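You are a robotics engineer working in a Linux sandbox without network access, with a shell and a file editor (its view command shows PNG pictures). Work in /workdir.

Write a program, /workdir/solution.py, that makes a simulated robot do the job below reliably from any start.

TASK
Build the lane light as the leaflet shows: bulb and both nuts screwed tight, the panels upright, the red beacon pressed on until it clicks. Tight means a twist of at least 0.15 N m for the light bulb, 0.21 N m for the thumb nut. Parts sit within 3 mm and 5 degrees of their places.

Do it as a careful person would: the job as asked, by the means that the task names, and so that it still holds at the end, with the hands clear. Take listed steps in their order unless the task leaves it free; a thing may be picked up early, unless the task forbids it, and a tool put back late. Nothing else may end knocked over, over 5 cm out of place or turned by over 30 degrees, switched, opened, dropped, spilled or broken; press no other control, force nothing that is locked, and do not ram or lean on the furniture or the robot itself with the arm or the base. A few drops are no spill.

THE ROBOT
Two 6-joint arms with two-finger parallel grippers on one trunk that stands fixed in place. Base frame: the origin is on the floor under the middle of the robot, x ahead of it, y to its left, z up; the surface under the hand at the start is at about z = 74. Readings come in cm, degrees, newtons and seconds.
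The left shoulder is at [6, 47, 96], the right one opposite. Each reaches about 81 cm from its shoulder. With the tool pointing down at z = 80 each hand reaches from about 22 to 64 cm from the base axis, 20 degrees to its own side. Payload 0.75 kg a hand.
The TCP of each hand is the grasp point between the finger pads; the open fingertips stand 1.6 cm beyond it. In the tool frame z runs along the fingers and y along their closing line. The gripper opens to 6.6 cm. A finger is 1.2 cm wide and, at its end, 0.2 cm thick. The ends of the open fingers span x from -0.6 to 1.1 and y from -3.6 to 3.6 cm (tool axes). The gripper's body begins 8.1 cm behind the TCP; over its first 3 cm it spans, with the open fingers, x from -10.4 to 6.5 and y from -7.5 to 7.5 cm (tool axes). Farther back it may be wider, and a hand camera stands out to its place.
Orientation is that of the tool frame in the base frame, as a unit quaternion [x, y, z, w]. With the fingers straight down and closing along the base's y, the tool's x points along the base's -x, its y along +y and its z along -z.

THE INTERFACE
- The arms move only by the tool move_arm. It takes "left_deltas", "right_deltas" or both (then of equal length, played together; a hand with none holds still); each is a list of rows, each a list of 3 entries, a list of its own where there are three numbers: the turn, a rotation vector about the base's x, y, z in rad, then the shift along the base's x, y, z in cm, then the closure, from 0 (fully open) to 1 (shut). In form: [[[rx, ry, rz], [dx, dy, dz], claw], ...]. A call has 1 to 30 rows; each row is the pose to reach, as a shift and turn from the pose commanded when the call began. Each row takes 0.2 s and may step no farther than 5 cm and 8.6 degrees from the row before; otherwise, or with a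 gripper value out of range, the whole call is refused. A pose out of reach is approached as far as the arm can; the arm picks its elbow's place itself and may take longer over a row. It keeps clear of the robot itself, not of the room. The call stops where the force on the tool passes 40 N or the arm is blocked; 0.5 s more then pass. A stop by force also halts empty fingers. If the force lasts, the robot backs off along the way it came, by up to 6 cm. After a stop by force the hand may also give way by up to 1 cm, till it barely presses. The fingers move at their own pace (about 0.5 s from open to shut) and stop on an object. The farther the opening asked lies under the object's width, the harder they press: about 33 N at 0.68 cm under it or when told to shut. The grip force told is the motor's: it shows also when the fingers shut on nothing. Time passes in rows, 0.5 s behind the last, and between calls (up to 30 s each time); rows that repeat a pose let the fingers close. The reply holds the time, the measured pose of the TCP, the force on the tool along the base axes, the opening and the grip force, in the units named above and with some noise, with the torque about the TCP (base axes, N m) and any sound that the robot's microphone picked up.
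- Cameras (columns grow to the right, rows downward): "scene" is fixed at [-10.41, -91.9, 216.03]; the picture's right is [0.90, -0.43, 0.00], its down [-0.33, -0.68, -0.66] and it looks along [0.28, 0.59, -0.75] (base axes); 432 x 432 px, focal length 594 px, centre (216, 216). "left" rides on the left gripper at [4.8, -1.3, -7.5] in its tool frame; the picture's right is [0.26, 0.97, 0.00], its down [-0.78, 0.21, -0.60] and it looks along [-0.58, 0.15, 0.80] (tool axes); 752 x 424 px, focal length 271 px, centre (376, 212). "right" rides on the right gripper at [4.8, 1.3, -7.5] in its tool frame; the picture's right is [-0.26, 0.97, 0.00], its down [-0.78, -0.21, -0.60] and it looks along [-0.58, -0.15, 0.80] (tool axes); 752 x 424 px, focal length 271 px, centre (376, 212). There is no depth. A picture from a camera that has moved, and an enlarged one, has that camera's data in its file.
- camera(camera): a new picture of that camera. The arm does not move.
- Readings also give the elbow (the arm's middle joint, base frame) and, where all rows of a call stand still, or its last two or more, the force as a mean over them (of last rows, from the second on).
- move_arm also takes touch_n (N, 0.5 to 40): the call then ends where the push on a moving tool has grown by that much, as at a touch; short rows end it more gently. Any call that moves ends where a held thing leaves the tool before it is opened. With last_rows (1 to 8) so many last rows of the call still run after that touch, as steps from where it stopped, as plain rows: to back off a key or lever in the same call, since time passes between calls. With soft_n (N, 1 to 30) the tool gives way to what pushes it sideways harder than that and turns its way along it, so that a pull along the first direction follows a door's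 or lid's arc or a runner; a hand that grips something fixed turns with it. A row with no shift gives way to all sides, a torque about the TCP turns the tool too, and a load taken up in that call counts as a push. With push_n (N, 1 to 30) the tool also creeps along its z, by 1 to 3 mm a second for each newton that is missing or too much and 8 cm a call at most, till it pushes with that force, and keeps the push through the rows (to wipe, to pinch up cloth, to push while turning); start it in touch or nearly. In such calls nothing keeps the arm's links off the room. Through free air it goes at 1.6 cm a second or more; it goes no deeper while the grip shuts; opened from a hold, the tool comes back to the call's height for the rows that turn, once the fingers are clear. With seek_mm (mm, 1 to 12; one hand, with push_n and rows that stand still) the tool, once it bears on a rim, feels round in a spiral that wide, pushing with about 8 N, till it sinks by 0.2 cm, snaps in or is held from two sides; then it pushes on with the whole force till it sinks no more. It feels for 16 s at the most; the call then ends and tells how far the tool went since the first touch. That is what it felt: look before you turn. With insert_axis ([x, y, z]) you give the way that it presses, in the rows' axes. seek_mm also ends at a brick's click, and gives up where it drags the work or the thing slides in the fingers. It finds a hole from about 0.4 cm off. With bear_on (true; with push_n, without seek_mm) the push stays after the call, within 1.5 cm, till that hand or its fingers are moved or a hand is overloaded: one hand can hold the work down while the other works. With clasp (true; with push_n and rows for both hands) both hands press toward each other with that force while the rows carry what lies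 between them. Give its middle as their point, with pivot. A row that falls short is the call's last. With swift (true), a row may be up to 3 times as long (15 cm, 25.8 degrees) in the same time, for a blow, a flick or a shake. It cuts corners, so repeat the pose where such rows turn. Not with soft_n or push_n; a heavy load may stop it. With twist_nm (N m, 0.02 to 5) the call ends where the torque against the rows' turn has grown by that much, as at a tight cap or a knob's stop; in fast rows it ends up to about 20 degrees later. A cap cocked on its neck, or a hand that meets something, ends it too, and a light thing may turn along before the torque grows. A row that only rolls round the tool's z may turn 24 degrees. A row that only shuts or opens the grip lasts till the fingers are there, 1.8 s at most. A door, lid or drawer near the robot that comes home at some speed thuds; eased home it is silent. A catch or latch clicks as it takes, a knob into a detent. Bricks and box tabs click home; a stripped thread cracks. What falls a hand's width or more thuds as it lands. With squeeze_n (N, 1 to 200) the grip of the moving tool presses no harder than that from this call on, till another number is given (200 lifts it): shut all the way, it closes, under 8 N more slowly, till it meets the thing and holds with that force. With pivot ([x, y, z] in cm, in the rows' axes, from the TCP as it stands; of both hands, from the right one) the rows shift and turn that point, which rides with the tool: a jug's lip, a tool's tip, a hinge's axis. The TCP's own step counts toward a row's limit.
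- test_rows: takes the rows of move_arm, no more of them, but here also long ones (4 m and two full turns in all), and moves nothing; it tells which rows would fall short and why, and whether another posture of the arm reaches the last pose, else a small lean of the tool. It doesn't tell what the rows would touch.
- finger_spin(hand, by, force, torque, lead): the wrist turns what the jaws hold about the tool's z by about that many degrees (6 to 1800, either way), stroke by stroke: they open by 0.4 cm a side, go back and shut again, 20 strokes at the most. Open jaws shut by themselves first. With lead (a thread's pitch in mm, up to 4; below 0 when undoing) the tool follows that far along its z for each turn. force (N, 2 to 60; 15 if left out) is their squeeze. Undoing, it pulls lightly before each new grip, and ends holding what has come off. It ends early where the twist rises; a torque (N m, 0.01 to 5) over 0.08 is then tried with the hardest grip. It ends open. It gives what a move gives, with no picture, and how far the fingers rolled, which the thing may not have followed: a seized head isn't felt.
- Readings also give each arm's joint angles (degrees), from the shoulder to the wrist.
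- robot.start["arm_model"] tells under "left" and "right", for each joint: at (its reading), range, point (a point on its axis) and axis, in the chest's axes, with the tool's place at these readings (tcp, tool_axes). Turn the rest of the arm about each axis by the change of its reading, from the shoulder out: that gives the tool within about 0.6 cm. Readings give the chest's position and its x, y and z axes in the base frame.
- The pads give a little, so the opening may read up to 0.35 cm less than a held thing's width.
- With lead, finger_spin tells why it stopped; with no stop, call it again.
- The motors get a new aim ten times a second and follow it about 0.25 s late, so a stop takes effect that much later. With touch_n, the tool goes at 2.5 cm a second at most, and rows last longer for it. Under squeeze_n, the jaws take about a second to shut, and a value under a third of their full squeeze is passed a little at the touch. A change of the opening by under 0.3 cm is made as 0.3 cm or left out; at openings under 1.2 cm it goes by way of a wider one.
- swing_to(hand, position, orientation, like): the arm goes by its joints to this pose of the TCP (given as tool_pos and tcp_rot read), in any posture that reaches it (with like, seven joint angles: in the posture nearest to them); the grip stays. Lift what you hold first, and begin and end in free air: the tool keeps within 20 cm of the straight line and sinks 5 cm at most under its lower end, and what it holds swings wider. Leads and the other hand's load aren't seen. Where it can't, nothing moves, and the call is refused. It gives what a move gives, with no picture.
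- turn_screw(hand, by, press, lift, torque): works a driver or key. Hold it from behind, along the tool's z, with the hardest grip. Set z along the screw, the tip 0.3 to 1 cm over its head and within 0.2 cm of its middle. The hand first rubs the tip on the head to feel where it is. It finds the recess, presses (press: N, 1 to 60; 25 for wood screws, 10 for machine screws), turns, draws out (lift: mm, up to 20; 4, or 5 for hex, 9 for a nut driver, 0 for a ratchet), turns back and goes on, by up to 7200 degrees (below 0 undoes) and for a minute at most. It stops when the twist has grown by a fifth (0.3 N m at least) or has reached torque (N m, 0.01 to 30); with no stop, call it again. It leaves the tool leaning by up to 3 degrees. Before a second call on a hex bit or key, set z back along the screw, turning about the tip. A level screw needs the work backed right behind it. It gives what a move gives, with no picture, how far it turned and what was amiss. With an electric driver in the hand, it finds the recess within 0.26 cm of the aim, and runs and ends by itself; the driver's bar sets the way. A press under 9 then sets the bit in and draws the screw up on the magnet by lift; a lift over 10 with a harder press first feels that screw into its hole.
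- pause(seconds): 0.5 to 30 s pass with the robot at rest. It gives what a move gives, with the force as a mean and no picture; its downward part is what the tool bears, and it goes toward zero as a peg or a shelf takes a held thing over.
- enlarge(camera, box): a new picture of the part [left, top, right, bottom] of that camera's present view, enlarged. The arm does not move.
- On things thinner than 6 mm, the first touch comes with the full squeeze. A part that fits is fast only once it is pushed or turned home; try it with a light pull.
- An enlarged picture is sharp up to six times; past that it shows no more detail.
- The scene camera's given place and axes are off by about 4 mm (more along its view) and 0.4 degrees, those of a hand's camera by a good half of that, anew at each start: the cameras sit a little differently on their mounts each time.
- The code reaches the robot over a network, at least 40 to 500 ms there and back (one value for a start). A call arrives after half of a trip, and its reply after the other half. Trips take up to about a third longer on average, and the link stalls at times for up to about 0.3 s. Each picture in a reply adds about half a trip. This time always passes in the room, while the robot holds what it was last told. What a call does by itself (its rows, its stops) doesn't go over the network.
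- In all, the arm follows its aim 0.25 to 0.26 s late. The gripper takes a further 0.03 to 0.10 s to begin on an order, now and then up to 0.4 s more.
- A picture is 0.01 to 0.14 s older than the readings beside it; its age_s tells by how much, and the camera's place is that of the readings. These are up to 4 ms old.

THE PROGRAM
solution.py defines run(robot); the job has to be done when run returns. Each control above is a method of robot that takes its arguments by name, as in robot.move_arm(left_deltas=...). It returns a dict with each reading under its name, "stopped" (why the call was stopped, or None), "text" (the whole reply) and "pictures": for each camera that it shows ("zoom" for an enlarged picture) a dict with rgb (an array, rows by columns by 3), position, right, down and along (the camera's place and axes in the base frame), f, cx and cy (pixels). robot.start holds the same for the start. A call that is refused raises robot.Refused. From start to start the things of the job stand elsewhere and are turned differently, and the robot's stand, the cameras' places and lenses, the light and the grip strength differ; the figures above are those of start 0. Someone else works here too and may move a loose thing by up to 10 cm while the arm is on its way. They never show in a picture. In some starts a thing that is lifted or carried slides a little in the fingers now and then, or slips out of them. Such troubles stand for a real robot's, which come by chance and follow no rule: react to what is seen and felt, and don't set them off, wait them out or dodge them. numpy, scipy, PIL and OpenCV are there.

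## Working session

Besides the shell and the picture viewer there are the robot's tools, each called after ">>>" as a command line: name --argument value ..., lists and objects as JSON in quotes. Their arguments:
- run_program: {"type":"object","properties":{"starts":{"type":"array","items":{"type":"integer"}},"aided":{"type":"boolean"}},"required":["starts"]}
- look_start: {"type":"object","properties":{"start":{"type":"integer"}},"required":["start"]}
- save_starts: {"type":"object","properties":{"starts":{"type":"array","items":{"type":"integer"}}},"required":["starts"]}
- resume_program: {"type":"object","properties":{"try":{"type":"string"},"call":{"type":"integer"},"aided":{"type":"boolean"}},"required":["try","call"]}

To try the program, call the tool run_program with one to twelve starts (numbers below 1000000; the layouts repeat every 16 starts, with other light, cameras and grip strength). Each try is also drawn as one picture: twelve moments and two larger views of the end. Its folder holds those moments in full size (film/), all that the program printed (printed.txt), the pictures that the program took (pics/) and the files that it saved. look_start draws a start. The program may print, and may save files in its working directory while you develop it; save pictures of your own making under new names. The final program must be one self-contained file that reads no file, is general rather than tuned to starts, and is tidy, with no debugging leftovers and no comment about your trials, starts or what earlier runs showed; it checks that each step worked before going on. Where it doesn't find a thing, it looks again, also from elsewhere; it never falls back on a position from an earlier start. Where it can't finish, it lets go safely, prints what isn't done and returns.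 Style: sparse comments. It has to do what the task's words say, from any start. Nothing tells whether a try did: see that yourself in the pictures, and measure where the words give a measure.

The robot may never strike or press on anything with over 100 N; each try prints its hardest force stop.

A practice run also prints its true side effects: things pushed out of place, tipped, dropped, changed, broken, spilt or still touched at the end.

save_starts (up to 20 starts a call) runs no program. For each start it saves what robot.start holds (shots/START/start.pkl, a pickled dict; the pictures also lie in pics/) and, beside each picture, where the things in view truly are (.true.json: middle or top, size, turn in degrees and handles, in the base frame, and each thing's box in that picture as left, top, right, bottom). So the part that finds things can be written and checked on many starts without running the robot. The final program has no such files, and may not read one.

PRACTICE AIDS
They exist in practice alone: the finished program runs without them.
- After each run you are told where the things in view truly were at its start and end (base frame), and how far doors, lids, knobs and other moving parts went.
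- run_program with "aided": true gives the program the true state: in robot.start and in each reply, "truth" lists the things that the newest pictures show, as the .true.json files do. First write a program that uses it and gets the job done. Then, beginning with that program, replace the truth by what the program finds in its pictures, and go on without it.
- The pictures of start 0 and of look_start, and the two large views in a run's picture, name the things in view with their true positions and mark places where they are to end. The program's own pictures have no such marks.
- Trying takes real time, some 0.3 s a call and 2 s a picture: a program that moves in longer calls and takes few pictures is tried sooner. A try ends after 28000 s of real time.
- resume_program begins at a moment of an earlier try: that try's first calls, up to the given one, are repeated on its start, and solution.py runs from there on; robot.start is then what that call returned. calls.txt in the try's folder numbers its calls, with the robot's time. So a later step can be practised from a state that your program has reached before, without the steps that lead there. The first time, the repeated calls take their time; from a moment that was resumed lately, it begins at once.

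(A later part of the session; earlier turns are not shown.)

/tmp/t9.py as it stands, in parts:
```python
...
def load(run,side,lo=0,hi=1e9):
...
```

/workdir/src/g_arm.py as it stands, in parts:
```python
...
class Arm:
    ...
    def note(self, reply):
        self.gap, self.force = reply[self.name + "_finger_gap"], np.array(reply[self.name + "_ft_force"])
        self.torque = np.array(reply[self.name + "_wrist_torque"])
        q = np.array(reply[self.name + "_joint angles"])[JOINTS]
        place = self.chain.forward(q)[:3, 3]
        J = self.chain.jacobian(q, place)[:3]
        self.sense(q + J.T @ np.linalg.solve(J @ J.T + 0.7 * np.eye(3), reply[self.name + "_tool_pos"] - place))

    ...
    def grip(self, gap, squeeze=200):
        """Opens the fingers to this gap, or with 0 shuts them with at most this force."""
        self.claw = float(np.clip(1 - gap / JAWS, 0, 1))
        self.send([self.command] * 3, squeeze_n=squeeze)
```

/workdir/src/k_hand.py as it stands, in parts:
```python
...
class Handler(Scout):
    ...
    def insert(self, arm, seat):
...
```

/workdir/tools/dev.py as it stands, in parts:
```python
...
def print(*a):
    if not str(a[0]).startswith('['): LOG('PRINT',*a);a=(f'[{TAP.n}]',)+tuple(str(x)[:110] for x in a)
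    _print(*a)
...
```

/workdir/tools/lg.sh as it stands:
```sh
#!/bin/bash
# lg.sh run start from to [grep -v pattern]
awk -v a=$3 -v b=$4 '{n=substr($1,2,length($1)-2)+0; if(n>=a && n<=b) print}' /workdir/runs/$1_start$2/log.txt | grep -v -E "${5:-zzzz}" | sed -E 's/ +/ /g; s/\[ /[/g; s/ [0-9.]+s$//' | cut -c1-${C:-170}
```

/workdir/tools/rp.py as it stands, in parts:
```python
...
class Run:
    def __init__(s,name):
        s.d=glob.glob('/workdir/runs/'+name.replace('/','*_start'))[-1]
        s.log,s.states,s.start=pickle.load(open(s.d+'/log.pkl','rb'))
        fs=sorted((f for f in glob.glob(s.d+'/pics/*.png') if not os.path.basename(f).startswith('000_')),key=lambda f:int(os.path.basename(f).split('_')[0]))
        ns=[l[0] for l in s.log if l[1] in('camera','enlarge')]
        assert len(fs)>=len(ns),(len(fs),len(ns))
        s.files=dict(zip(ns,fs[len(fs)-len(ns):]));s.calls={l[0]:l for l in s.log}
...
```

```bash
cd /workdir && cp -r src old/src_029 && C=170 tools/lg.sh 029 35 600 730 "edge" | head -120
```

```text
[600] settle left None 2 [-0.03 0.07 -0.26 -0.09 0.05 0.35] -> [-0. -0.06 -0.01 -0.44 0.03 -0.03]
[601] send left 3 F [-2.3 2. -0.9] T [-0.02 -0.16 0.03] gap 2.58 [40.81 2.68 90.68] [-0.1 -0.4]
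[601] grip left (0, 200) gap 2.58 33.00
[602] send left 29 F [-1.6 1.3 5.5] T [0.03 0.15 0.27] gap 2.58 [40.91 2.58 90.64] [0.38 0.26]
[603] grip left (4.95,) gap 4.98 0.10
[605] see left base NO 0/0 [0. 0. 0. 0. 0. 0.]
[605] see left roof ok 32/40 [0.02 -0.07 0.06 -0.13 -0.1 -0.02]
[605] see left thumb nut ok 60/65 [-0. 0.01 0.03 0.01 0.01 0. ]
[606] see right base ok 46/46 [0.03 0.02 -0.02 0.01 0.02 0. ]
[606] see right roof ok 211/213 [0.04 -0.02 -0.02 -0.01 -0. 0.01]
[606] see right thumb nut ok 64/71 [-0.01 -0.05 -0.02 0.01 0. 0. ]
[606] height -0.01 [-5.48 8.52 11.59 -0.08 -0.14]
[606] settle left None 0 [0.01 0.01 -0.06 0.03 0.15 -0.19] -> [0.01 0.01 -0.06 0.03 0.15 -0.19]
[607] send left 3 F [4.2 -6.4 -0.1] T [0.03 0.08 -0.01] gap 2.58 [40.83 2.73 90.57] [-0.2 0.05]
[607] grip left (0, 200) gap 2.58 32.60
[608] send left 3 F [6.9 -8.9 2.3] T [0.1 0.12 0.27] gap 2.58 [40.84 2.73 90.59] [-0.15 -0.01]
[609] send left 3 F [-3.3 4.8 -10.2] T [-0.06 -0.11 0.32] gap 2.58 [40.85 2.73 90.57] [-0.08 0.05]
[610] send left 3 F [-1.1 1.7 -4.2] T [-0.05 -0.14 0.37] gap 2.59 [40.88 2.71 90.59] [0.04 0.05]
[611] grip left (4.95,) gap 4.98 0.00
[612] straight left [-0.03 -0.01 -0.64 0.53 0.28 -0.06] F [-1.5 2.9 -0.5]
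[613] see left base NO 4/5 [-0.04 -0.05 -0.01 -0.03 0.02 -0.03]
[613] see left roof ok 43/43 [0.01 -0.04 0.01 -0.06 -0.03 -0.02]
[613] see left thumb nut ok 63/67 [-0.01 0.02 -0. 0.02 0. -0.01]
[614] see right base ok 46/46 [0.03 0.02 -0.02 0.01 0.01 0. ]
[614] see right roof ok 215/217 [0.04 -0.02 -0.02 -0.01 -0.01 0.01]
[614] see right thumb nut ok 65/71 [0.01 -0.03 -0.01 0.02 -0.01 0. ]
[615] see scene base ok 31/31 [-0.02 -0.04 0.08 -0.01 -0. -0. ]
[615] see scene roof ok 101/102 [-0.02 -0.07 0.08 0.03 -0. 0.01]
[615] see scene thumb nut ok 61/66 [-0.03 -0.03 0.06 0. -0.01 -0. ]
[615] check thumb nut [-5.48 8.52 11.6 -0.1 -0.16]
[615] STEP thumb nut t=1114
[616] plan thumb nut [51.76 -14.45] rest 0.6 r6(2.1) 0
[618] travel left [44.02 31.47 101.99] miss [-0.03 0.05 0.07 0.02 -0.17 0.33]
[619] travel right [51.56 -39.39 80.23] miss [-0.06 0.04 0.08 -0.02 0.07 0.19]
[620] see right thumb nut ok 61/67 [0.01 -0.04 0.06 -0.01 -0.04 -13.29]
[621] straight right [0.24 0.09 0.09 -0.06 -0.16 0.14] F [-0.6 0. 1.6]
[622] see right thumb nut ok 59/63 [-0.21 -0.01 0.02 0. 0.01 2.34]
[623] settle right None 1 [0.39 0.08 0.59 -0.07 -0.17 0.14] -> [0. -0. -0.08 -0.07 -0.01 -0.28]
[624] straight right [-0.06 0.02 -0.12 0.01 -0.01 0.16] F [-3.6 -0.3 1.4]
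[625] see right thumb nut ok 63/67 [0.15 0. 0.07 0.01 -0.06 -0.21]
[626] straight right [0.13 0. 0.03 0.06 -0.13 -0.13] F [-2.5 -0.5 1.2]
[627] settle right None 1 [0.11 -0. 0.28 0.06 -0.13 -0.13] -> [0.07 -0.01 0.03 0.04 -0.02 -0.13]
[628] send right 3 F [-3.4 -1.2 0.5] T [-0.02 -0.13 0.03] gap 2.63 [52.04 -39.38 76.2 ] [5.83 1.58]
[628] grip right (0,) gap 2.63 33.10
[629] !! row 3 (right hand): the held thing left the tool []
[629] PRINT setback: the thumb nut slipped out of the fingers
[630] grip right (2.0,) gap 2.00 0.00
[631] straight right [0.6 0.22 0.9 0.38 -1.17 0.17] F [0.8 -0.7 -2.1]
[631] STEP thumb nut t=1148
[632] travel right [23.73 -45.44 108.79] miss [0.27 -0.01 0.41 0.59 -0.25 -0.02]
[634] find scene thumb nut True 1 pics 0.5s [51.48 -44.04 74. ] 0.00
[635] plan thumb nut [51.76 -14.45] rest 0.6 r6(2.2) 0
[636] travel right [51.18 -43.74 80.32] miss [-0.02 0.29 0.17 0.07 -0.31 0.19]
[637] see right thumb nut ok 52/68 [-0.04 0.12 -0.02 0.04 0.03 -10.07]
[638] straight right [0.02 0.18 0.19 0.01 -0.56 0.17] F [-2. 0.4 0.7]
[639] see right thumb nut ok 47/61 [0.07 -0.01 -0.1 -0. 0.05 0.98]
[640] settle right None 1 [-0.06 0.18 0.73 0.01 -0.61 0.17] -> [-0.1 0.05 -0.12 -0.18 0.11 0.22]
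[641] straight right [0.04 -0.03 -0.09 -0.12 0.41 -0.02] F [-3.1 -0.1 1.6]
[642] see right thumb nut ok 50/65 [-0.04 -0.05 -0.14 -0.01 0.1 1.15]
[643] straight right [0.08 -0.09 -0.05 -0.05 -0.45 -0.12] F [0.5 0.6 1.5]
[644] settle right None 1 [0.06 -0.09 0.2 -0.05 -0.45 -0.12] -> [-0.08 0.03 -0.06 0.29 -0.08 0.04]
[645] send right 3 F [0.2 -0.3 0.3] T [0. 0.07 0. ] gap 2.69 [51.55 -44.05 76.01] [6. 0.46]
[645] grip right (0,) gap 2.69 33.00
[646] straight right [0.14 0.05 0.04 0.11 -0.28 -0.04] F [-0.2 0. -3.4]
[647] see right thumb nut ok 35/48 [0.11 -0. -0.14 0.05 0.83 -0.01]
[647] pick thumb nut in hand [-0.18 -0.01 0.03 0.41 0.85 -0.1 ]
[648] travel right [51.49 -14.53 94.51] miss [-0.2 -0.04 -0.25 0.02 0.08 -0.06]
[649] see right base NO 5/7 [-0.03 0.06 0.01 0.06 0.01 0.03]
[649] see right roof ok 77/83 [-0.04 -0. 0.1 0.07 0.01 0.06]
[650] travel left [51.46 0.89 96.56] miss [-0.19 -0.15 -0.44 0.18 0.62 -0.14]
[651] see left base NO 12/14 [-0.04 0. -0.03 0.04 0.03 -0.04]
[652] see right thumb nut ok 32/48 [0.03 0.01 -0.03 0.05 -0.03 -0.06]
[652] see right base NO 6/8 [-0. 0.02 -0.02 0.01 0. 0. ]
[652] see right roof ok 71/78 [-0. -0.02 0.04 0.01 -0.01 0.03]
[653] see left base ok 17/18 [0.02 0.02 -0.02 0.03 -0.01 0.02]
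[653] see left roof ok 186/191 [0. -0.06 0.03 -0.19 0.07 0.06]
[653] see left thumb nut ok 22/25 [0. 0. -0.04 -0.02 -0.04 -0. ]
[654] see scene base ok 39/43 [-0.01 -0.03 0.06 -0.02 -0.01 0.01]
[654] see scene roof ok 55/58 [-0.01 -0.06 0.07 0. 0. -0. ]
[654] see scene thumb nut NO 0/0 [0. 0. 0. 0. 0. 0.]
[654] watch 0.06 [-0.15 -0.04 3.66] lean [0.01 0.06]
[655] send right 2 F [0.2 0.3 1.4] T [-0.11 0.06 -0.04] gap 2.69 [51.6 -14.74 92.73] [5.38 3.45]
[655] straight right [-0.06 -0.23 -0.08 -0.23 0.26 -0.26] F [0.2 0.3 1.4]
[656] see right thumb nut ok 34/47 [0. 0. -0. 0.13 -0.16 -0.01]
[656] see right base NO 0/0 [0. 0. 0. 0. 0. 0.]
[656] see right roof ok 74/75 [0. -0.03 0. -0.01 0.01 0.03]
[657] see left base ok 15/18 [-0. -0.01 -0.01 0.01 0. 0. ]
[657] see left roof ok 189/192 [0. 0. 0. -0.06 -0. -0.01]
[657] see left thumb nut ok 22/28 [-0. -0. -0.04 0.19 -0.18 0.02]
[658] see scene base ok 27/28 [-0.01 -0.03 0.05 0. 0. 0. ]
[658] see scene roof ok 39/41 [-0.01 -0.05 0.06 0. 0. -0. ]
[658] see scene thumb nut NO 0/0 [0. 0. 0. 0. 0. 0.]
[658] watch 0.12 [-0.08 -0.22 1.93] lean [-0.08 -0.1 ]
[661] settle right None 3 [-0.08 -0.22 0.48 0.13 -0.09 -0.28] -> [-0.06 -0.01 0.02 0.26 0.52 0.99]
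[662] see right thumb nut ok 35/47 [0.01 -0. 0.03 -0.41 0.23 -0.2 ]
[662] see right base NO 6/7 [-0. 0.01 -0. 0.01 0. 0. ]
[662] see right roof ok 74/75 [0.01 -0.02 0.02 0.01 -0.02 0.02]
[663] see left base ok 16/18 [0. 0. 0.01 -0. -0.01 -0.01]
[663] see left roof ok 184/192 [0. 0. 0. -0.04 -0.01 -0.01]
[663] see left thumb nut ok 22/28 [-0. -0. -0. 0.07 -0.13 0.02]
[664] see scene base ok 27/28 [-0.01 -0.03 0.04 0. 0. 0. ]
[664] see scene roof ok 36/38 [-0.01 -0.04 0.04 0. 0. -0.01]
[664] see scene thumb nut NO 0/0 [0. 0. 0. 0. 0. 0.]
[664] watch 0.06 [-0.06 0. 1.48] lean [0.66 0.04]
[669] sink to 0.60 got 0.62 F [3.6 2.1 13.6]
[670] see right thumb nut ok 33/47 [0.02 0. -0.04 -0.78 1.19 -0.05]
[670] see right base NO 0/0 [0. 0. 0. 0. 0. 0.]
[670] see right roof ok 57/58 [0.01 -0.02 0. -0. -0.01 0.02]
[671] see left base NO 0/0 [0. 0. 0. 0. 0. 0.]
[671] see left roof ok 174/182 [0.01 -0. -0. -0.02 -0. 0. ]
[671] see left thumb nut ok 24/28 [-0.04 -0.03 0.04 -0.45 1.04 -0.13]
[672] see scene base ok 27/28 [-0.01 -0.03 0.04 0. 0. 0. ]
[672] see scene roof ok 29/29 [-0.01 -0.03 0.03 0. 0. -0. ]
[672] see scene thumb nut NO 0/0 [0. 0. 0. 0. 0. 0.]
[672] watch 0.06 [0.24 0.13 0.64] lean [2.26 0.76]
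[673] sink to 0.60 got 0.63 F [6.4 4.1 11.3]
[674] see right thumb nut ok 32/47 [-0.01 -0.01 0. -0.59 0.92 -0.09]
[674] see right base NO 0/0 [0. 0. 0. 0. 0. 0.]
[674] see right roof ok 46/48 [-0.03 -0.01 -0. -0.01 0.02 0.04]
[675] see left base NO 0/0 [0. 0. 0. 0. 0. 0.]
```

```bash
cd /workdir && cat tools/v.py; ls runs/029_start36/film | head -30; C=170 tools/lg.sh 029 36 225 284 "edge"
```

```text
#!/usr/bin/env python3
# usage: v.py run n a-b nr ... (overlay if present, else raw picture); env S=scale
import sys;sys.path.insert(0,'/workdir/tools')
from rp import *
R=Run(sys.argv[1]);d=R.d;ims=[];ns=[]
for a in sys.argv[2:]:
    if '-' in a: x,y=map(int,a.split('-'));ns+=[str(i) for i in range(x,y+1)]
    else: ns.append(a)
for n in ns:
    raw=n.endswith('r');n=int(n.rstrip('r'))
    if n not in R.files: continue
    f=([] if raw else glob.glob(f'{d}/v{n:04d}_*.jpg')) or [R.files[n]]
    im=cv2.imread(f[0]);cv2.putText(im,f"{n} {R.calls[n][2]['camera']}",(4,18),0,.7,(255,0,255),2);ims.append(im)
W=int(os.environ.get('W',1940));sc=float(os.environ.get('S',1));rows=[[]]
for im in ims:
    im=cv2.resize(im,None,fx=sc,fy=sc,interpolation=cv2.INTER_AREA if sc<1 else cv2.INTER_CUBIC)
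    if sum(i.shape[1] for i in rows[-1])+im.shape[1]>W: rows.append([])
    rows[-1].append(im)
h=max(i.shape[0] for r in rows for i in r);M=np.zeros((h*len(rows),max(sum(i.shape[1] for i in r) for r in rows),3),np.uint8)
for k,r in enumerate(rows):
    x=0
    for i in r: M[k*h:k*h+i.shape[0],x:x+i.shape[1]]=i;x+=i.shape[1]
cv2.imwrite('/tmp/m.png',M)
00_0s.png
01_93s.png
02_259s.png
03_458s.png
04_502s.png
05_547s.png
06_591s.png
07_612s.png
08_635s.png
09_656s.png
10_681s.png
11_702s.png
[225] send left 2 F [5.1 -7.3 0.1] T [0.04 0.08 0.02] gap 0.30 [45.33 0.71 97. ] [27.89 0.23]
[225] straight left [0.02 0.07 0.1 0.19 0.26 0.03] F [5.1 -7.3 0.1]
[226] send left 2 F [4.3 -6.6 0.4] T [0.14 0.09 0.09] gap 0.30 [45.39 0.69 96.67] [28.11 -0.02]
[226] straight left [0.08 0.05 0.39 -0.12 -0.01 0.06] F [4.3 -6.6 0.4]
[226] sink to 9.70 got 9.64 F [4.3 -6.6 0.4]
[227] see left side panel ok 44/46 [-0.26 0. 0.31 -0.02 -0.29 0.04]
[227] see left base ok 83/84 [-0.03 0.08 0.01 0.06 0.05 0.08]
[228] see right base ok 159/167 [0.01 0.01 -0.01 -0.01 0.02 -0.02]
[228] see right side panel ok 113/118 [0.01 0. -0. 0.16 0.01 0.04]
[229] see scene base ok 47/49 [0.03 0.05 -0.03 0. -0.01 -0. ]
[229] see scene side panel ok 36/40 [0.04 0.02 -0.04 0.04 0.01 0.04]
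[229] watch 0.10 [0.09 -0.01 9.66] lean [0.19 0.12]
[230] straight left [0.06 -0. 0.32 -0.04 0.16 0.11] F [5.6 -6.8 -0.5]
[231] straight left [0.05 0.02 0.15 -0.14 0.13 0.13] F [0.5 -0.2 1.6]
[232] straight left [0.17 0.02 0.15 -0.05 0.14 0.1 ] F [0. 0.5 2.1]
[233] straight left [0.17 0.04 0.15 -0.04 0.13 0.07] F [-0.1 0.7 1.9]
[234] straight left [0.1 0.06 -0.11 -0.08 0.31 -0.07] F [0.4 0.7 0.2]
[235] straight left [0.19 0.05 0.29 -0.16 -0.13 0.11] F [-1.3 0.1 11.1]
[236] straight left [0.2 0.05 0.29 -0.1 -0.19 0.07] F [-1.9 0.6 10.2]
[236] sink to 0.00 got 0.09 F [-1.9 0.6 10.2]
[237] send left 2 F [-2.4 1.4 2.7] T [-0.05 -0.08 0.01] gap 0.30 [45.46 0.68 87.12] [28.4 -0.21]
[238] grip left (2.6,) gap 2.60 0.00
[239] straight left [0.03 -0.04 0.13 -0.07 -0.13 -0.05] F [3.4 -5.7 -1.6]
[240] see left base ok 122/125 [0.03 -0.01 -0.04 -0. 0. -0.05]
[240] see left side panel ok 90/94 [0. -0. -0.12 0.29 -0.04 0.03]
[241] see right base ok 99/102 [-0.01 -0.02 0.03 -0.03 -0.01 -0.03]
[241] see right side panel ok 53/53 [0.01 0.08 0.1 0.27 0.03 0. ]
[242] see scene base ok 57/57 [0.04 0.05 -0.03 0. -0.01 -0.01]
[242] see scene side panel NO 12/13 [0. -0.01 -0.01 0. -0.02 0. ]
[242] check side panel [-0. -8.27 0.01 -0.01 -0.55]
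[242] STEP number panel t=404
[243] plan number panel [51.33 9. ] rest 0 l18(3.5) 0
[243] plan number panel [51.33 9. ] rest 2.5 l18(3.4) 0
[243] plan number panel [40.67 9.03] rest 0 l0(2.0) 0
[243] plan number panel [40.67 9.03] rest 2.5 l0(2.0) 0
[243] plan number panel [51.33 9. ] rest 0 l18(3.5) 0
[243] plan number panel [40.67 9.03] rest 0 l0(2.0) 0
[243] plan number panel [51.33 9. ] rest 0 l18(3.6) 0
[243] plan number panel [40.67 9.03] rest 0 l0(2.0) 0
[243] plan number panel [51.33 9. ] rest 0 l18(3.5) 0
[244] travel right [23.38 -33.3 108.25] miss [0.13 -0.04 -0.25 -0.1 0.33 -0.01]
[245] travel left [45.79 37.88 90.28] miss [-0.04 -0.03 0.18 -0.22 -0.15 0.06]
[246] see left number panel ok 99/125 [-0.01 0.07 -0.01 -0.03 -0.15 -0.05]
[247] straight left [-0.05 0.13 0.15 0.05 -0.3 0.16] F [0.3 0.2 2.4]
[248] see left number panel ok 104/123 [-0. -0.02 0.01 -0.19 0.03 0.03]
[249] settle left None 1 [-0.06 0.28 0.65 0.24 -0.33 0.14] -> [0.05 -0.03 0.09 0.24 -0.33 0.09]
[250] straight left [0.04 -0.06 -0. -0.33 0.13 -0.01] F [0.9 0.1 0.8]
[251] see left number panel ok 86/104 [-0. -0.01 -0.01 -0.08 0.06 -0.13]
[252] straight left [-0.01 -0.12 -0.12 0.07 0.27 -0.22] F [-0.4 -0.2 1.9]
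[252] settle left None 0 [-0.03 -0.04 0.13 0.07 0.27 -0.22] -> [-0.03 -0.04 0.13 0.07 0.27 -0.22]
[253] send left 3 F [-0.3 0.2 1.7] T [-0.1 0.07 -0.03] gap 0.30 [46.08 36.34 84.84] [2.27 -17.84]
[253] grip left (0,) gap 0.30 32.90
[254] straight left [0.02 0.05 -0.19 0.07 0.02 0.2 ] F [0. -0.1 -3.7]
[255] see left number panel ok 24/25 [0.01 -0.28 -0.37 0.21 0.17 -0.21]
[255] pick number panel in hand [-0.03 -0. 0.07 0.22 -0.33 0.15]
[256] !! row 5 (left hand): the held thing left the tool []
[256] PRINT setback: the number panel slipped out of the fingers
[257] grip left (2.0,) gap 2.00 0.00
[258] straight left [0.17 0.06 0.73 -0.3 -0.97 0.05] F [0.1 -0.1 -2.3]
[258] STEP number panel t=429
[259] travel left [31.35 38.92 102.06] miss [0.15 -0.02 0.38 0.58 -0.27 0.28]
[260] find scene number panel False 0 pics 0.1s 
[261] travel left [46.26 51.37 108.93] miss [0.19 0. 0.24 -0.41 -0.74 0.14]
[262] see left base ok 75/85 [0.04 0.06 0.05 -0.01 -0.04 0.03]
[262] find left number panel False 0 pics 0.1s 
[263] find scene number panel False 0 pics 0.1s 
[264] travel left [45.95 31.33 108.41] miss [-0.16 0.11 -0. 0.14 0.15 0.13]
[265] see left base ok 18/19 [-0.13 0. -0.06 0.03 0.13 -0.05]
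[265] find left number panel False 0 pics 0.0s 
[266] find scene number panel False 0 pics 0.1s 
[267] travel left [34.06 43.96 108.84] miss [-0.1 0.11 0.15 -0.18 0.07 -0.08]
[268] see left base ok 65/82 [0.04 0.06 0. 0.02 -0. 0.08]
[268] find left number panel False 0 pics 0.1s 
[269] find scene number panel False 0 pics 0.1s 
[270] travel left [45.45 15.28 109.62] miss [-0.22 -0.24 0.1 -0.27 0.06 0. ]
[271] see left base ok 64/69 [-0.11 0.02 -0.03 0.05 0.08 -0.07]
[271] find left number panel False 0 pics 0.1s 
[272] find scene number panel False 0 pics 0.1s 
[273] travel left [29.06 14.54 108.91] miss [-0. -0.05 -0.04 0.04 0.27 0.07]
[274] see left base ok 106/121 [0.01 0.12 -0.02 0.09 0.01 0.06]
[274] find left number panel False 0 pics 0.1s 
[275] find scene number panel False 0 pics 0.1s 
[276] travel left [31.23 38.98 101.59] miss [0.03 0.04 -0.09 0.11 0.06 0.16]
[277] travel right [46.06 -25.23 108.56] miss [0.12 -0.02 0.09 -0.06 -0.07 0.08]
[278] see right base ok 21/28 [0. -0.07 -0.06 -0.07 0. -0.01]
[278] find right number panel False 0 pics 0.0s 
[279] find scene number panel False 0 pics 0.1s 
[280] travel right [29.76 -30.94 108.11] miss [0.09 0.11 0.09 -0.01 -0.26 -0.43]
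[281] see right base ok 33/34 [0.03 0.01 0.02 0.01 -0.02 -0.02]
[281] find right number panel False 0 pics 0.1s 
[282] find scene number panel False 0 pics 0.1s 
[282] PRINT setback: did not find the number panel
[282] STEP number panel t=474
[283] travel right [23.35 -33.35 108.38] miss [0.1 -0.09 -0.11 -0.45 -0.4 0.17]
[284] find scene number panel False 0 pics 0.1s 
```

```bash
cd /workdir && C=150 tools/lg.sh 029 35 676 692 "edge|see .* (base|roof)"; S=0.55 tools/v.py 029/35 647 674r 675r 679-684 && cp /tmp/m.png /tmp/a.png; S=0.8 tools/v.py 029/36 260r 262r 265r 268r 271r
```

```text
[676] see scene thumb nut NO 0/0 [0. 0. 0. 0. 0. 0.]
[676] watch 0.06 [0.18 0.09 0.67] lean [3.52 2.04]
[677] send right 2 F [2.4 2.7 4.1] T [-0.03 0.08 -0.01] gap 2.69 [51.87 -14.36 91.41] [5.84 3.74]
[678] grip right (4.95,) gap 4.98 0.00
[679] straight right [0.03 0.02 0.06 0.07 -0.15 0.11] F [2. 0.5 -1.4]
[680] see right thumb nut NO 18/64 [-0.02 0. -0.18 -0.08 -0.02 -0.01]
[681] see left thumb nut NO 24/72 [0.02 0. -0.2 -0.29 0.2 0. ]
[682] see scene thumb nut NO 15/50 [0.05 0.12 0.02 -0.32 -0.13 0. ]
[683] see scene thumb nut NO 16/43 [0.16 0.34 0.34 -1.03 0.23 0. ]
[684] see right thumb nut NO 15/65 [-0.04 0.01 -0.17 -0.31 0.03 -0. ]
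[684] PRINT setback: the thumb nut does not sit right
[685] straight left [0.08 -0.07 -0.04 -0.04 -0.03 -0.1 ] F [6.7 -5. 0.7]
[686] straight right [-0.08 -0.1 0.06 0.15 -0.2 -0.03] F [0.6 0.6 -1.7]
[686] STEP thumb nut t=1222
[687] travel left [44.25 31.51 101.61] miss [0.2 0.1 -0.3 0.27 0.34 0.26]
[688] travel right [23.61 -45.63 108.57] miss [0.16 -0.2 0.18 -0.08 -0.19 0.19]
[689] see right thumb nut NO 18/72 [-0.05 0.09 -0.05 -0.2 -0.17 0. ]
[690] see left thumb nut NO 23/70 [0.12 0. -0.2 -0.3 0.12 0. ]
[691] see scene thumb nut NO 28/68 [0.01 0.05 -0.29 -0.25 -0.53 0. ]
```

View /tmp/a.png

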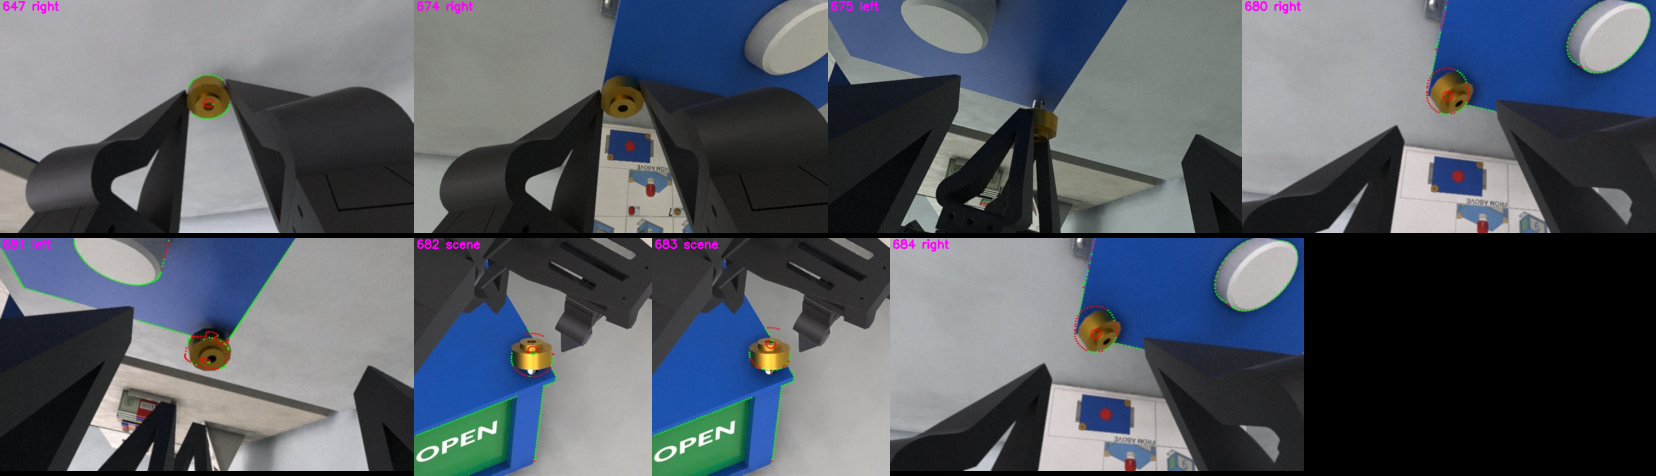

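View /tmp/m.png

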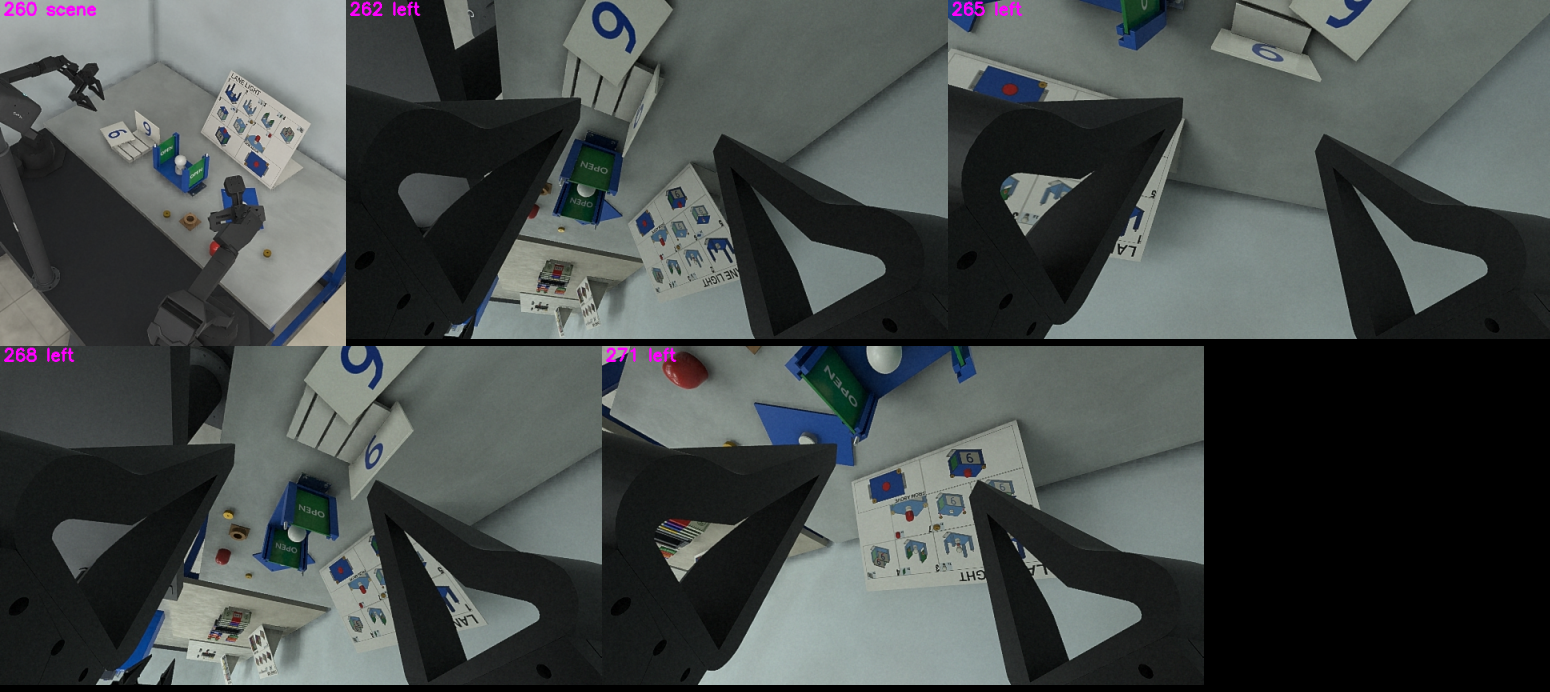

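```bash
cd /workdir && cat > /tmp/slips.py <<'E'
import sys;sys.path.insert(0,'/workdir/tools')
from rp import *
for d in sorted(glob.glob('/workdir/runs/02[4-9]_start*')):
    if not os.path.exists(d+'/log.txt'): continue
    L=open(d+'/log.txt').read().split('\n')
    ev=[l for l in L if 'slipped' in l]
    if not ev: continue
    log=pickle.load(open(d+'/log.pkl','rb'))[0];calls={l[0]:l for l in log}
    for e in ev:
        n=int(e[1:e.index(']')]);c=calls[n];hand='left' if 'left_deltas' in c[2] else 'right'
        k=n
        while 'squeeze_n' not in calls[k][2]: k-=1
        print(os.path.basename(d),e[:50],'dt %.1f'%(c[3]['time']-calls[k][3]['time']),'calls',n-k,'moved',np.array(c[3][hand+'_tool_pos'])-calls[k][3][hand+'_tool_pos'],(c[3]['stopped'] or '')[:24])
E
python3 /tmp/slips.py
```

```text
026_start11 [377] PRINT setback: the number panel slipped out  dt 2.7 calls 3 moved [ 0.16 -0.11 11.13] stopped in row 4 (left h
026_start13 [205] PRINT setback: the side panel slipped out of dt 3.6 calls 3 moved [ 0.01 -3.31  7.69] stopped in row 5 (left h
026_start2 [153] PRINT setback: the side panel slipped out of dt 4.8 calls 3 moved [ 0.87 -0.55 15.26] stopped in row 5 (left h
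028_start17 [43] PRINT setback: the bulb slipped out of the fi dt 5.3 calls 3 moved [-0.25  4.1  12.3 ] stopped in row 4 (left h
028_start17 [262] PRINT setback: the number panel slipped out  dt 4.7 calls 3 moved [-0.82 -0.25 13.5 ] stopped in row 4 (left h
028_start21 [299] PRINT setback: the number panel slipped out  dt 1.5 calls 1 moved [ 0.07 -0.11  3.61] stopped in row 3 (left h
028_start25 [447] PRINT setback: the thumb nut slipped out of  dt 2.4 calls 1 moved [ 0.13 -0.22  3.89] stopped in row 3 (left h
028_start27 [655] PRINT setback: the thumb nut slipped out of  dt 1.9 calls 1 moved [-0.03  0.13  3.48] stopped in row 3 (right 
028_start31 [153] PRINT setback: the bulb slipped out of the f dt 4.5 calls 4 moved [-0.02 -0.16  5.67] stopped in row 3 (left h
029_start35 [629] PRINT setback: the thumb nut slipped out of  dt 2.2 calls 1 moved [ 0.   -0.27  3.64] stopped in row 3 (right 
029_start36 [256] PRINT setback: the number panel slipped out  dt 3.4 calls 3 moved [ 0.31  3.42 13.65] stopped in row 5 (left h
029_start38 [435] PRINT setback: the roof slipped out of the f dt 1.3 calls 1 moved [ 0.13 -0.17  3.63] stopped in row 3 (left h
```

```bash
cd /workdir && C=160 tools/lg.sh 029 36 143 160 "edge"; echo; C=160 tools/lg.sh 029 41 146 160 "edge"; echo; C=160 tools/lg.sh 029 43 24 40 "edge"; grep -n "!!" runs/029_start43/log.txt | grep -v "twist\|torque" | cut -c1-160
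```

```text
[143] see left side panel ok 88/104 [-0.01 0.02 0.01 0.02 0.09 -0.08]
[144] straight left [-0.05 0.05 -0.17 -0.1 0.35 -0.23] F [-0.6 0.8 1.8]
[145] settle left None 1 [-0.07 0.17 0.08 -0.1 0.35 -0.23] -> [0.05 -0.03 0.04 0.01 0.03 -0.03]
[146] send left 3 F [0.4 0.9 3.6] T [-0.03 0.13 -0.07] gap 0.30 [41.7 34.67 84.49] [2.23 -28.47]
[146] grip left (0,) gap 0.30 33.00
[147] straight left [-0.1 0. -0.16 -0.01 0.26 0.09] F [0.3 -0.2 -2.9]
[148] see left side panel ok 43/47 [-0.02 0.11 0.41 -1.34 0.44 0.14]
[148] pick side panel in hand [0. 0. -0. -0.27 0.08 -0.37]
[150] travel left [45.4 0.46 100.96] miss [0.01 -0.13 0.03 0.05 -0.23 -0.3 ]
[151] see left base ok 92/95 [0.02 -0.07 0.11 -0.08 -0.04 -0.12]
[152] travel right [36.07 -15.73 101.36] miss [0.09 0.01 0.22 -0.16 -0.3 -0. ]
[153] see right base ok 103/109 [0.03 0.02 0.06 -0. -0.08 0.06]
[154] see left side panel ok 43/43 [0.77 -0. -0.06 -0.08 -5.79 -0.33]
[154] see left base ok 92/94 [-0. -0.02 0.07 -0.03 0. -0.03]
[155] see right base ok 196/209 [-0. 0. -0.02 -0.03 0.01 0. ]
[155] see right side panel ok 104/104 [1.11 -0.13 -0.47 -0.39 -6.01 0.48]
[156] see scene base ok 72/74 [0.08 0.09 -0.11 -0.01 0.01 -0.01]
[156] see scene side panel ok 56/63 [0. -0. -0.01 0.16 0.02 -0.05]
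[156] watch 0.12 [1.37 -0.17 13.45] lean [-7.05 0.21]
[156] PRINT setback: the side panel has turned in the fingers
[157] straight left [0.03 -0.01 -0.12 -0.16 -0.16 0.09] F [-4.6 6.4 -2.7]
[158] straight right [0.13 0.13 0.2 0.34 -0.01 0.07] F [0.3 1. -2.3]
[158] STEP side panel t=301
[159] travel left [45.59 17.38 101.77] miss [0.17 0.08 0.26 0.02 0.02 0.09]
[160] see left base ok 81/82 [-0.07 -0.07 -0.03 -0.07 0.09 0.02]

[146] see right base ok 167/177 [0.06 -0.05 -0.07 -0.08 -0.06 -0.05]
[147] see left side panel ok 38/40 [0.24 -0. -0.05 -0.19 -3.47 -0.1 ]
[147] see left base ok 116/132 [-0.02 -0. 0. -0. 0. -0.01]
[148] see right base ok 253/270 [0.02 0.01 -0.02 -0.03 -0.04 -0.03]
[148] see right side panel ok 101/101 [0.28 -0.05 -0.5 -0.1 -1.81 0.18]
[149] see scene base ok 120/131 [0. -0.05 0.07 -0.02 -0.01 0.03]
[149] see scene side panel ok 103/103 [-0.02 -0.04 0.07 0.03 0.02 -0.05]
[149] watch 0.07 [0.46 -0.33 13.64] lean [-2.63 0.54]
[150] send left 2 F [0.5 -0.4 1.1] T [0.08 0.07 0.06] gap 0.30 [50.14 5.37 99.93] [21.83 -0.02]
[150] straight left [-0.04 -0.03 0.53 -0.52 -0.54 0.09] F [0.5 -0.4 1.1]
[151] see left side panel ok 38/39 [-0. 0. 0.41 -0.04 -1.81 0.03]
[151] see left base ok 115/130 [0.02 0.05 0.02 0.05 -0.03 0.01]
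[152] see right base ok 226/261 [0.01 0.01 -0.01 -0.02 -0.02 -0.03]
[152] see right side panel ok 110/113 [-0.05 -0.03 0. 0.09 0.03 -0.04]
[153] see scene base ok 102/112 [0.01 -0.03 0.04 -0.02 -0.02 0.03]
[153] see scene side panel ok 111/111 [-0.03 -0.08 0.11 0.01 -0.04 0. ]
[153] watch 0.06 [0.01 -0.15 12.53] lean [-0.44 0.54]
[154] settle left None 1 [0.01 -0.15 1.13 -0.52 -0.5 0.05] -> [-0.07 -0.07 -0.11 0.34 0.33 -0.09]
[155] see left side panel ok 36/36 [0.16 0. -0.16 -0.06 -2.94 -0.01]
[155] see left base ok 122/136 [-0.03 -0.03 0.01 -0.03 0.01 -0.03]
[156] see right base ok 218/234 [0.01 0.01 -0.01 -0.02 -0.01 -0.02]
[156] see right side panel ok 114/118 [0.18 0.05 -0.67 0.63 -1.68 -0.08]
[157] see scene base ok 70/83 [0. -0.06 0.07 0. -0.02 0.01]
[157] see scene side panel ok 115/116 [0. 0.02 -0.08 0.42 -0.16 -0.13]
[157] watch 0.06 [0.14 0.04 10.59] lean [-1.47 -1.3 ]
[157] PRINT setback: the side panel has turned in the fingers
[158] straight left [0.04 -0.01 -0.41 0.5 0.45 0.04] F [3.6 -4.3 0.5]
[159] straight right [0.06 -0. 0.01 -0.07 -0.16 -0.26] F [3.7 2.5 0.4]
[159] STEP side panel t=293
[160] travel left [50.2 22.29 102.14] miss [-0.15 0.14 0.05 -0.08 -0.3 -0.1 ]

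[24] see right base ok 91/93 [-0.1 1.28 1.83 1.96 0.02 -0.08]
[24] see right roof ok 92/95 [-0.52 -0.27 0.07 0.19 0.11 -0.24]
[24] see right bulb holder ok 39/41 [-0.02 -0.02 -0.04 0.02 -0.06 0.03]
[25] see right base ok 248/255 [-0.16 -0.12 0.1 0.12 0.11 0.1 ]
[28] STEP bulb t=32
[29] plan bulb [51.48 -1.31] rest 0.9 r63(6.6) 0
[30] travel right [36.41 -3.38 83.02] miss [-0.13 0.13 -0.18 0.25 0.18 -0.07]
[31] see right bulb NO 43/120 [0. -0.42 -0.13 -0.27 0.24 -0.06]
[31] PRINT setback: the bulb is not where it was
[32] straight right [-0.03 0.01 -0.15 -0.24 0.07 -0.36] F [2.5 4.1 -0.6]
[32] STEP bulb t=43
[33] travel right [24.12 -39.94 108.45] miss [0.08 0. -0.02 0.14 0.04 0.04]
[35] find scene bulb True 1 pics 0.9s [37.33 -2.16 76.25] -120.59
[36] plan bulb [51.49 -1.3 ] rest 0.9 r63(7.0) 0
[37] travel right [35.06 -2.69 83.28] miss [-0.15 0.09 0.09 0.17 0.1 0.31]
[38] see right bulb NO 42/121 [0.01 -0.42 -0.12 -0.31 0.21 -0.2 ]
[38] PRINT setback: the bulb is not where it was
[39] straight right [0.1 -0.05 -0.09 0.01 -0.05 -0.41] F [2.7 5.4 -1.7]
[39] STEP bulb t=59
[40] travel right [23.99 -39.91 108.47] miss [-0.05 0.03 0. 0.02 0. 0.49]
408:[288]    !! row 3 (right hand): the force on the tool passed its limit at 41 N (the readings are from after the stop) []
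1469:[935]    !!  ['heard: snap']
```

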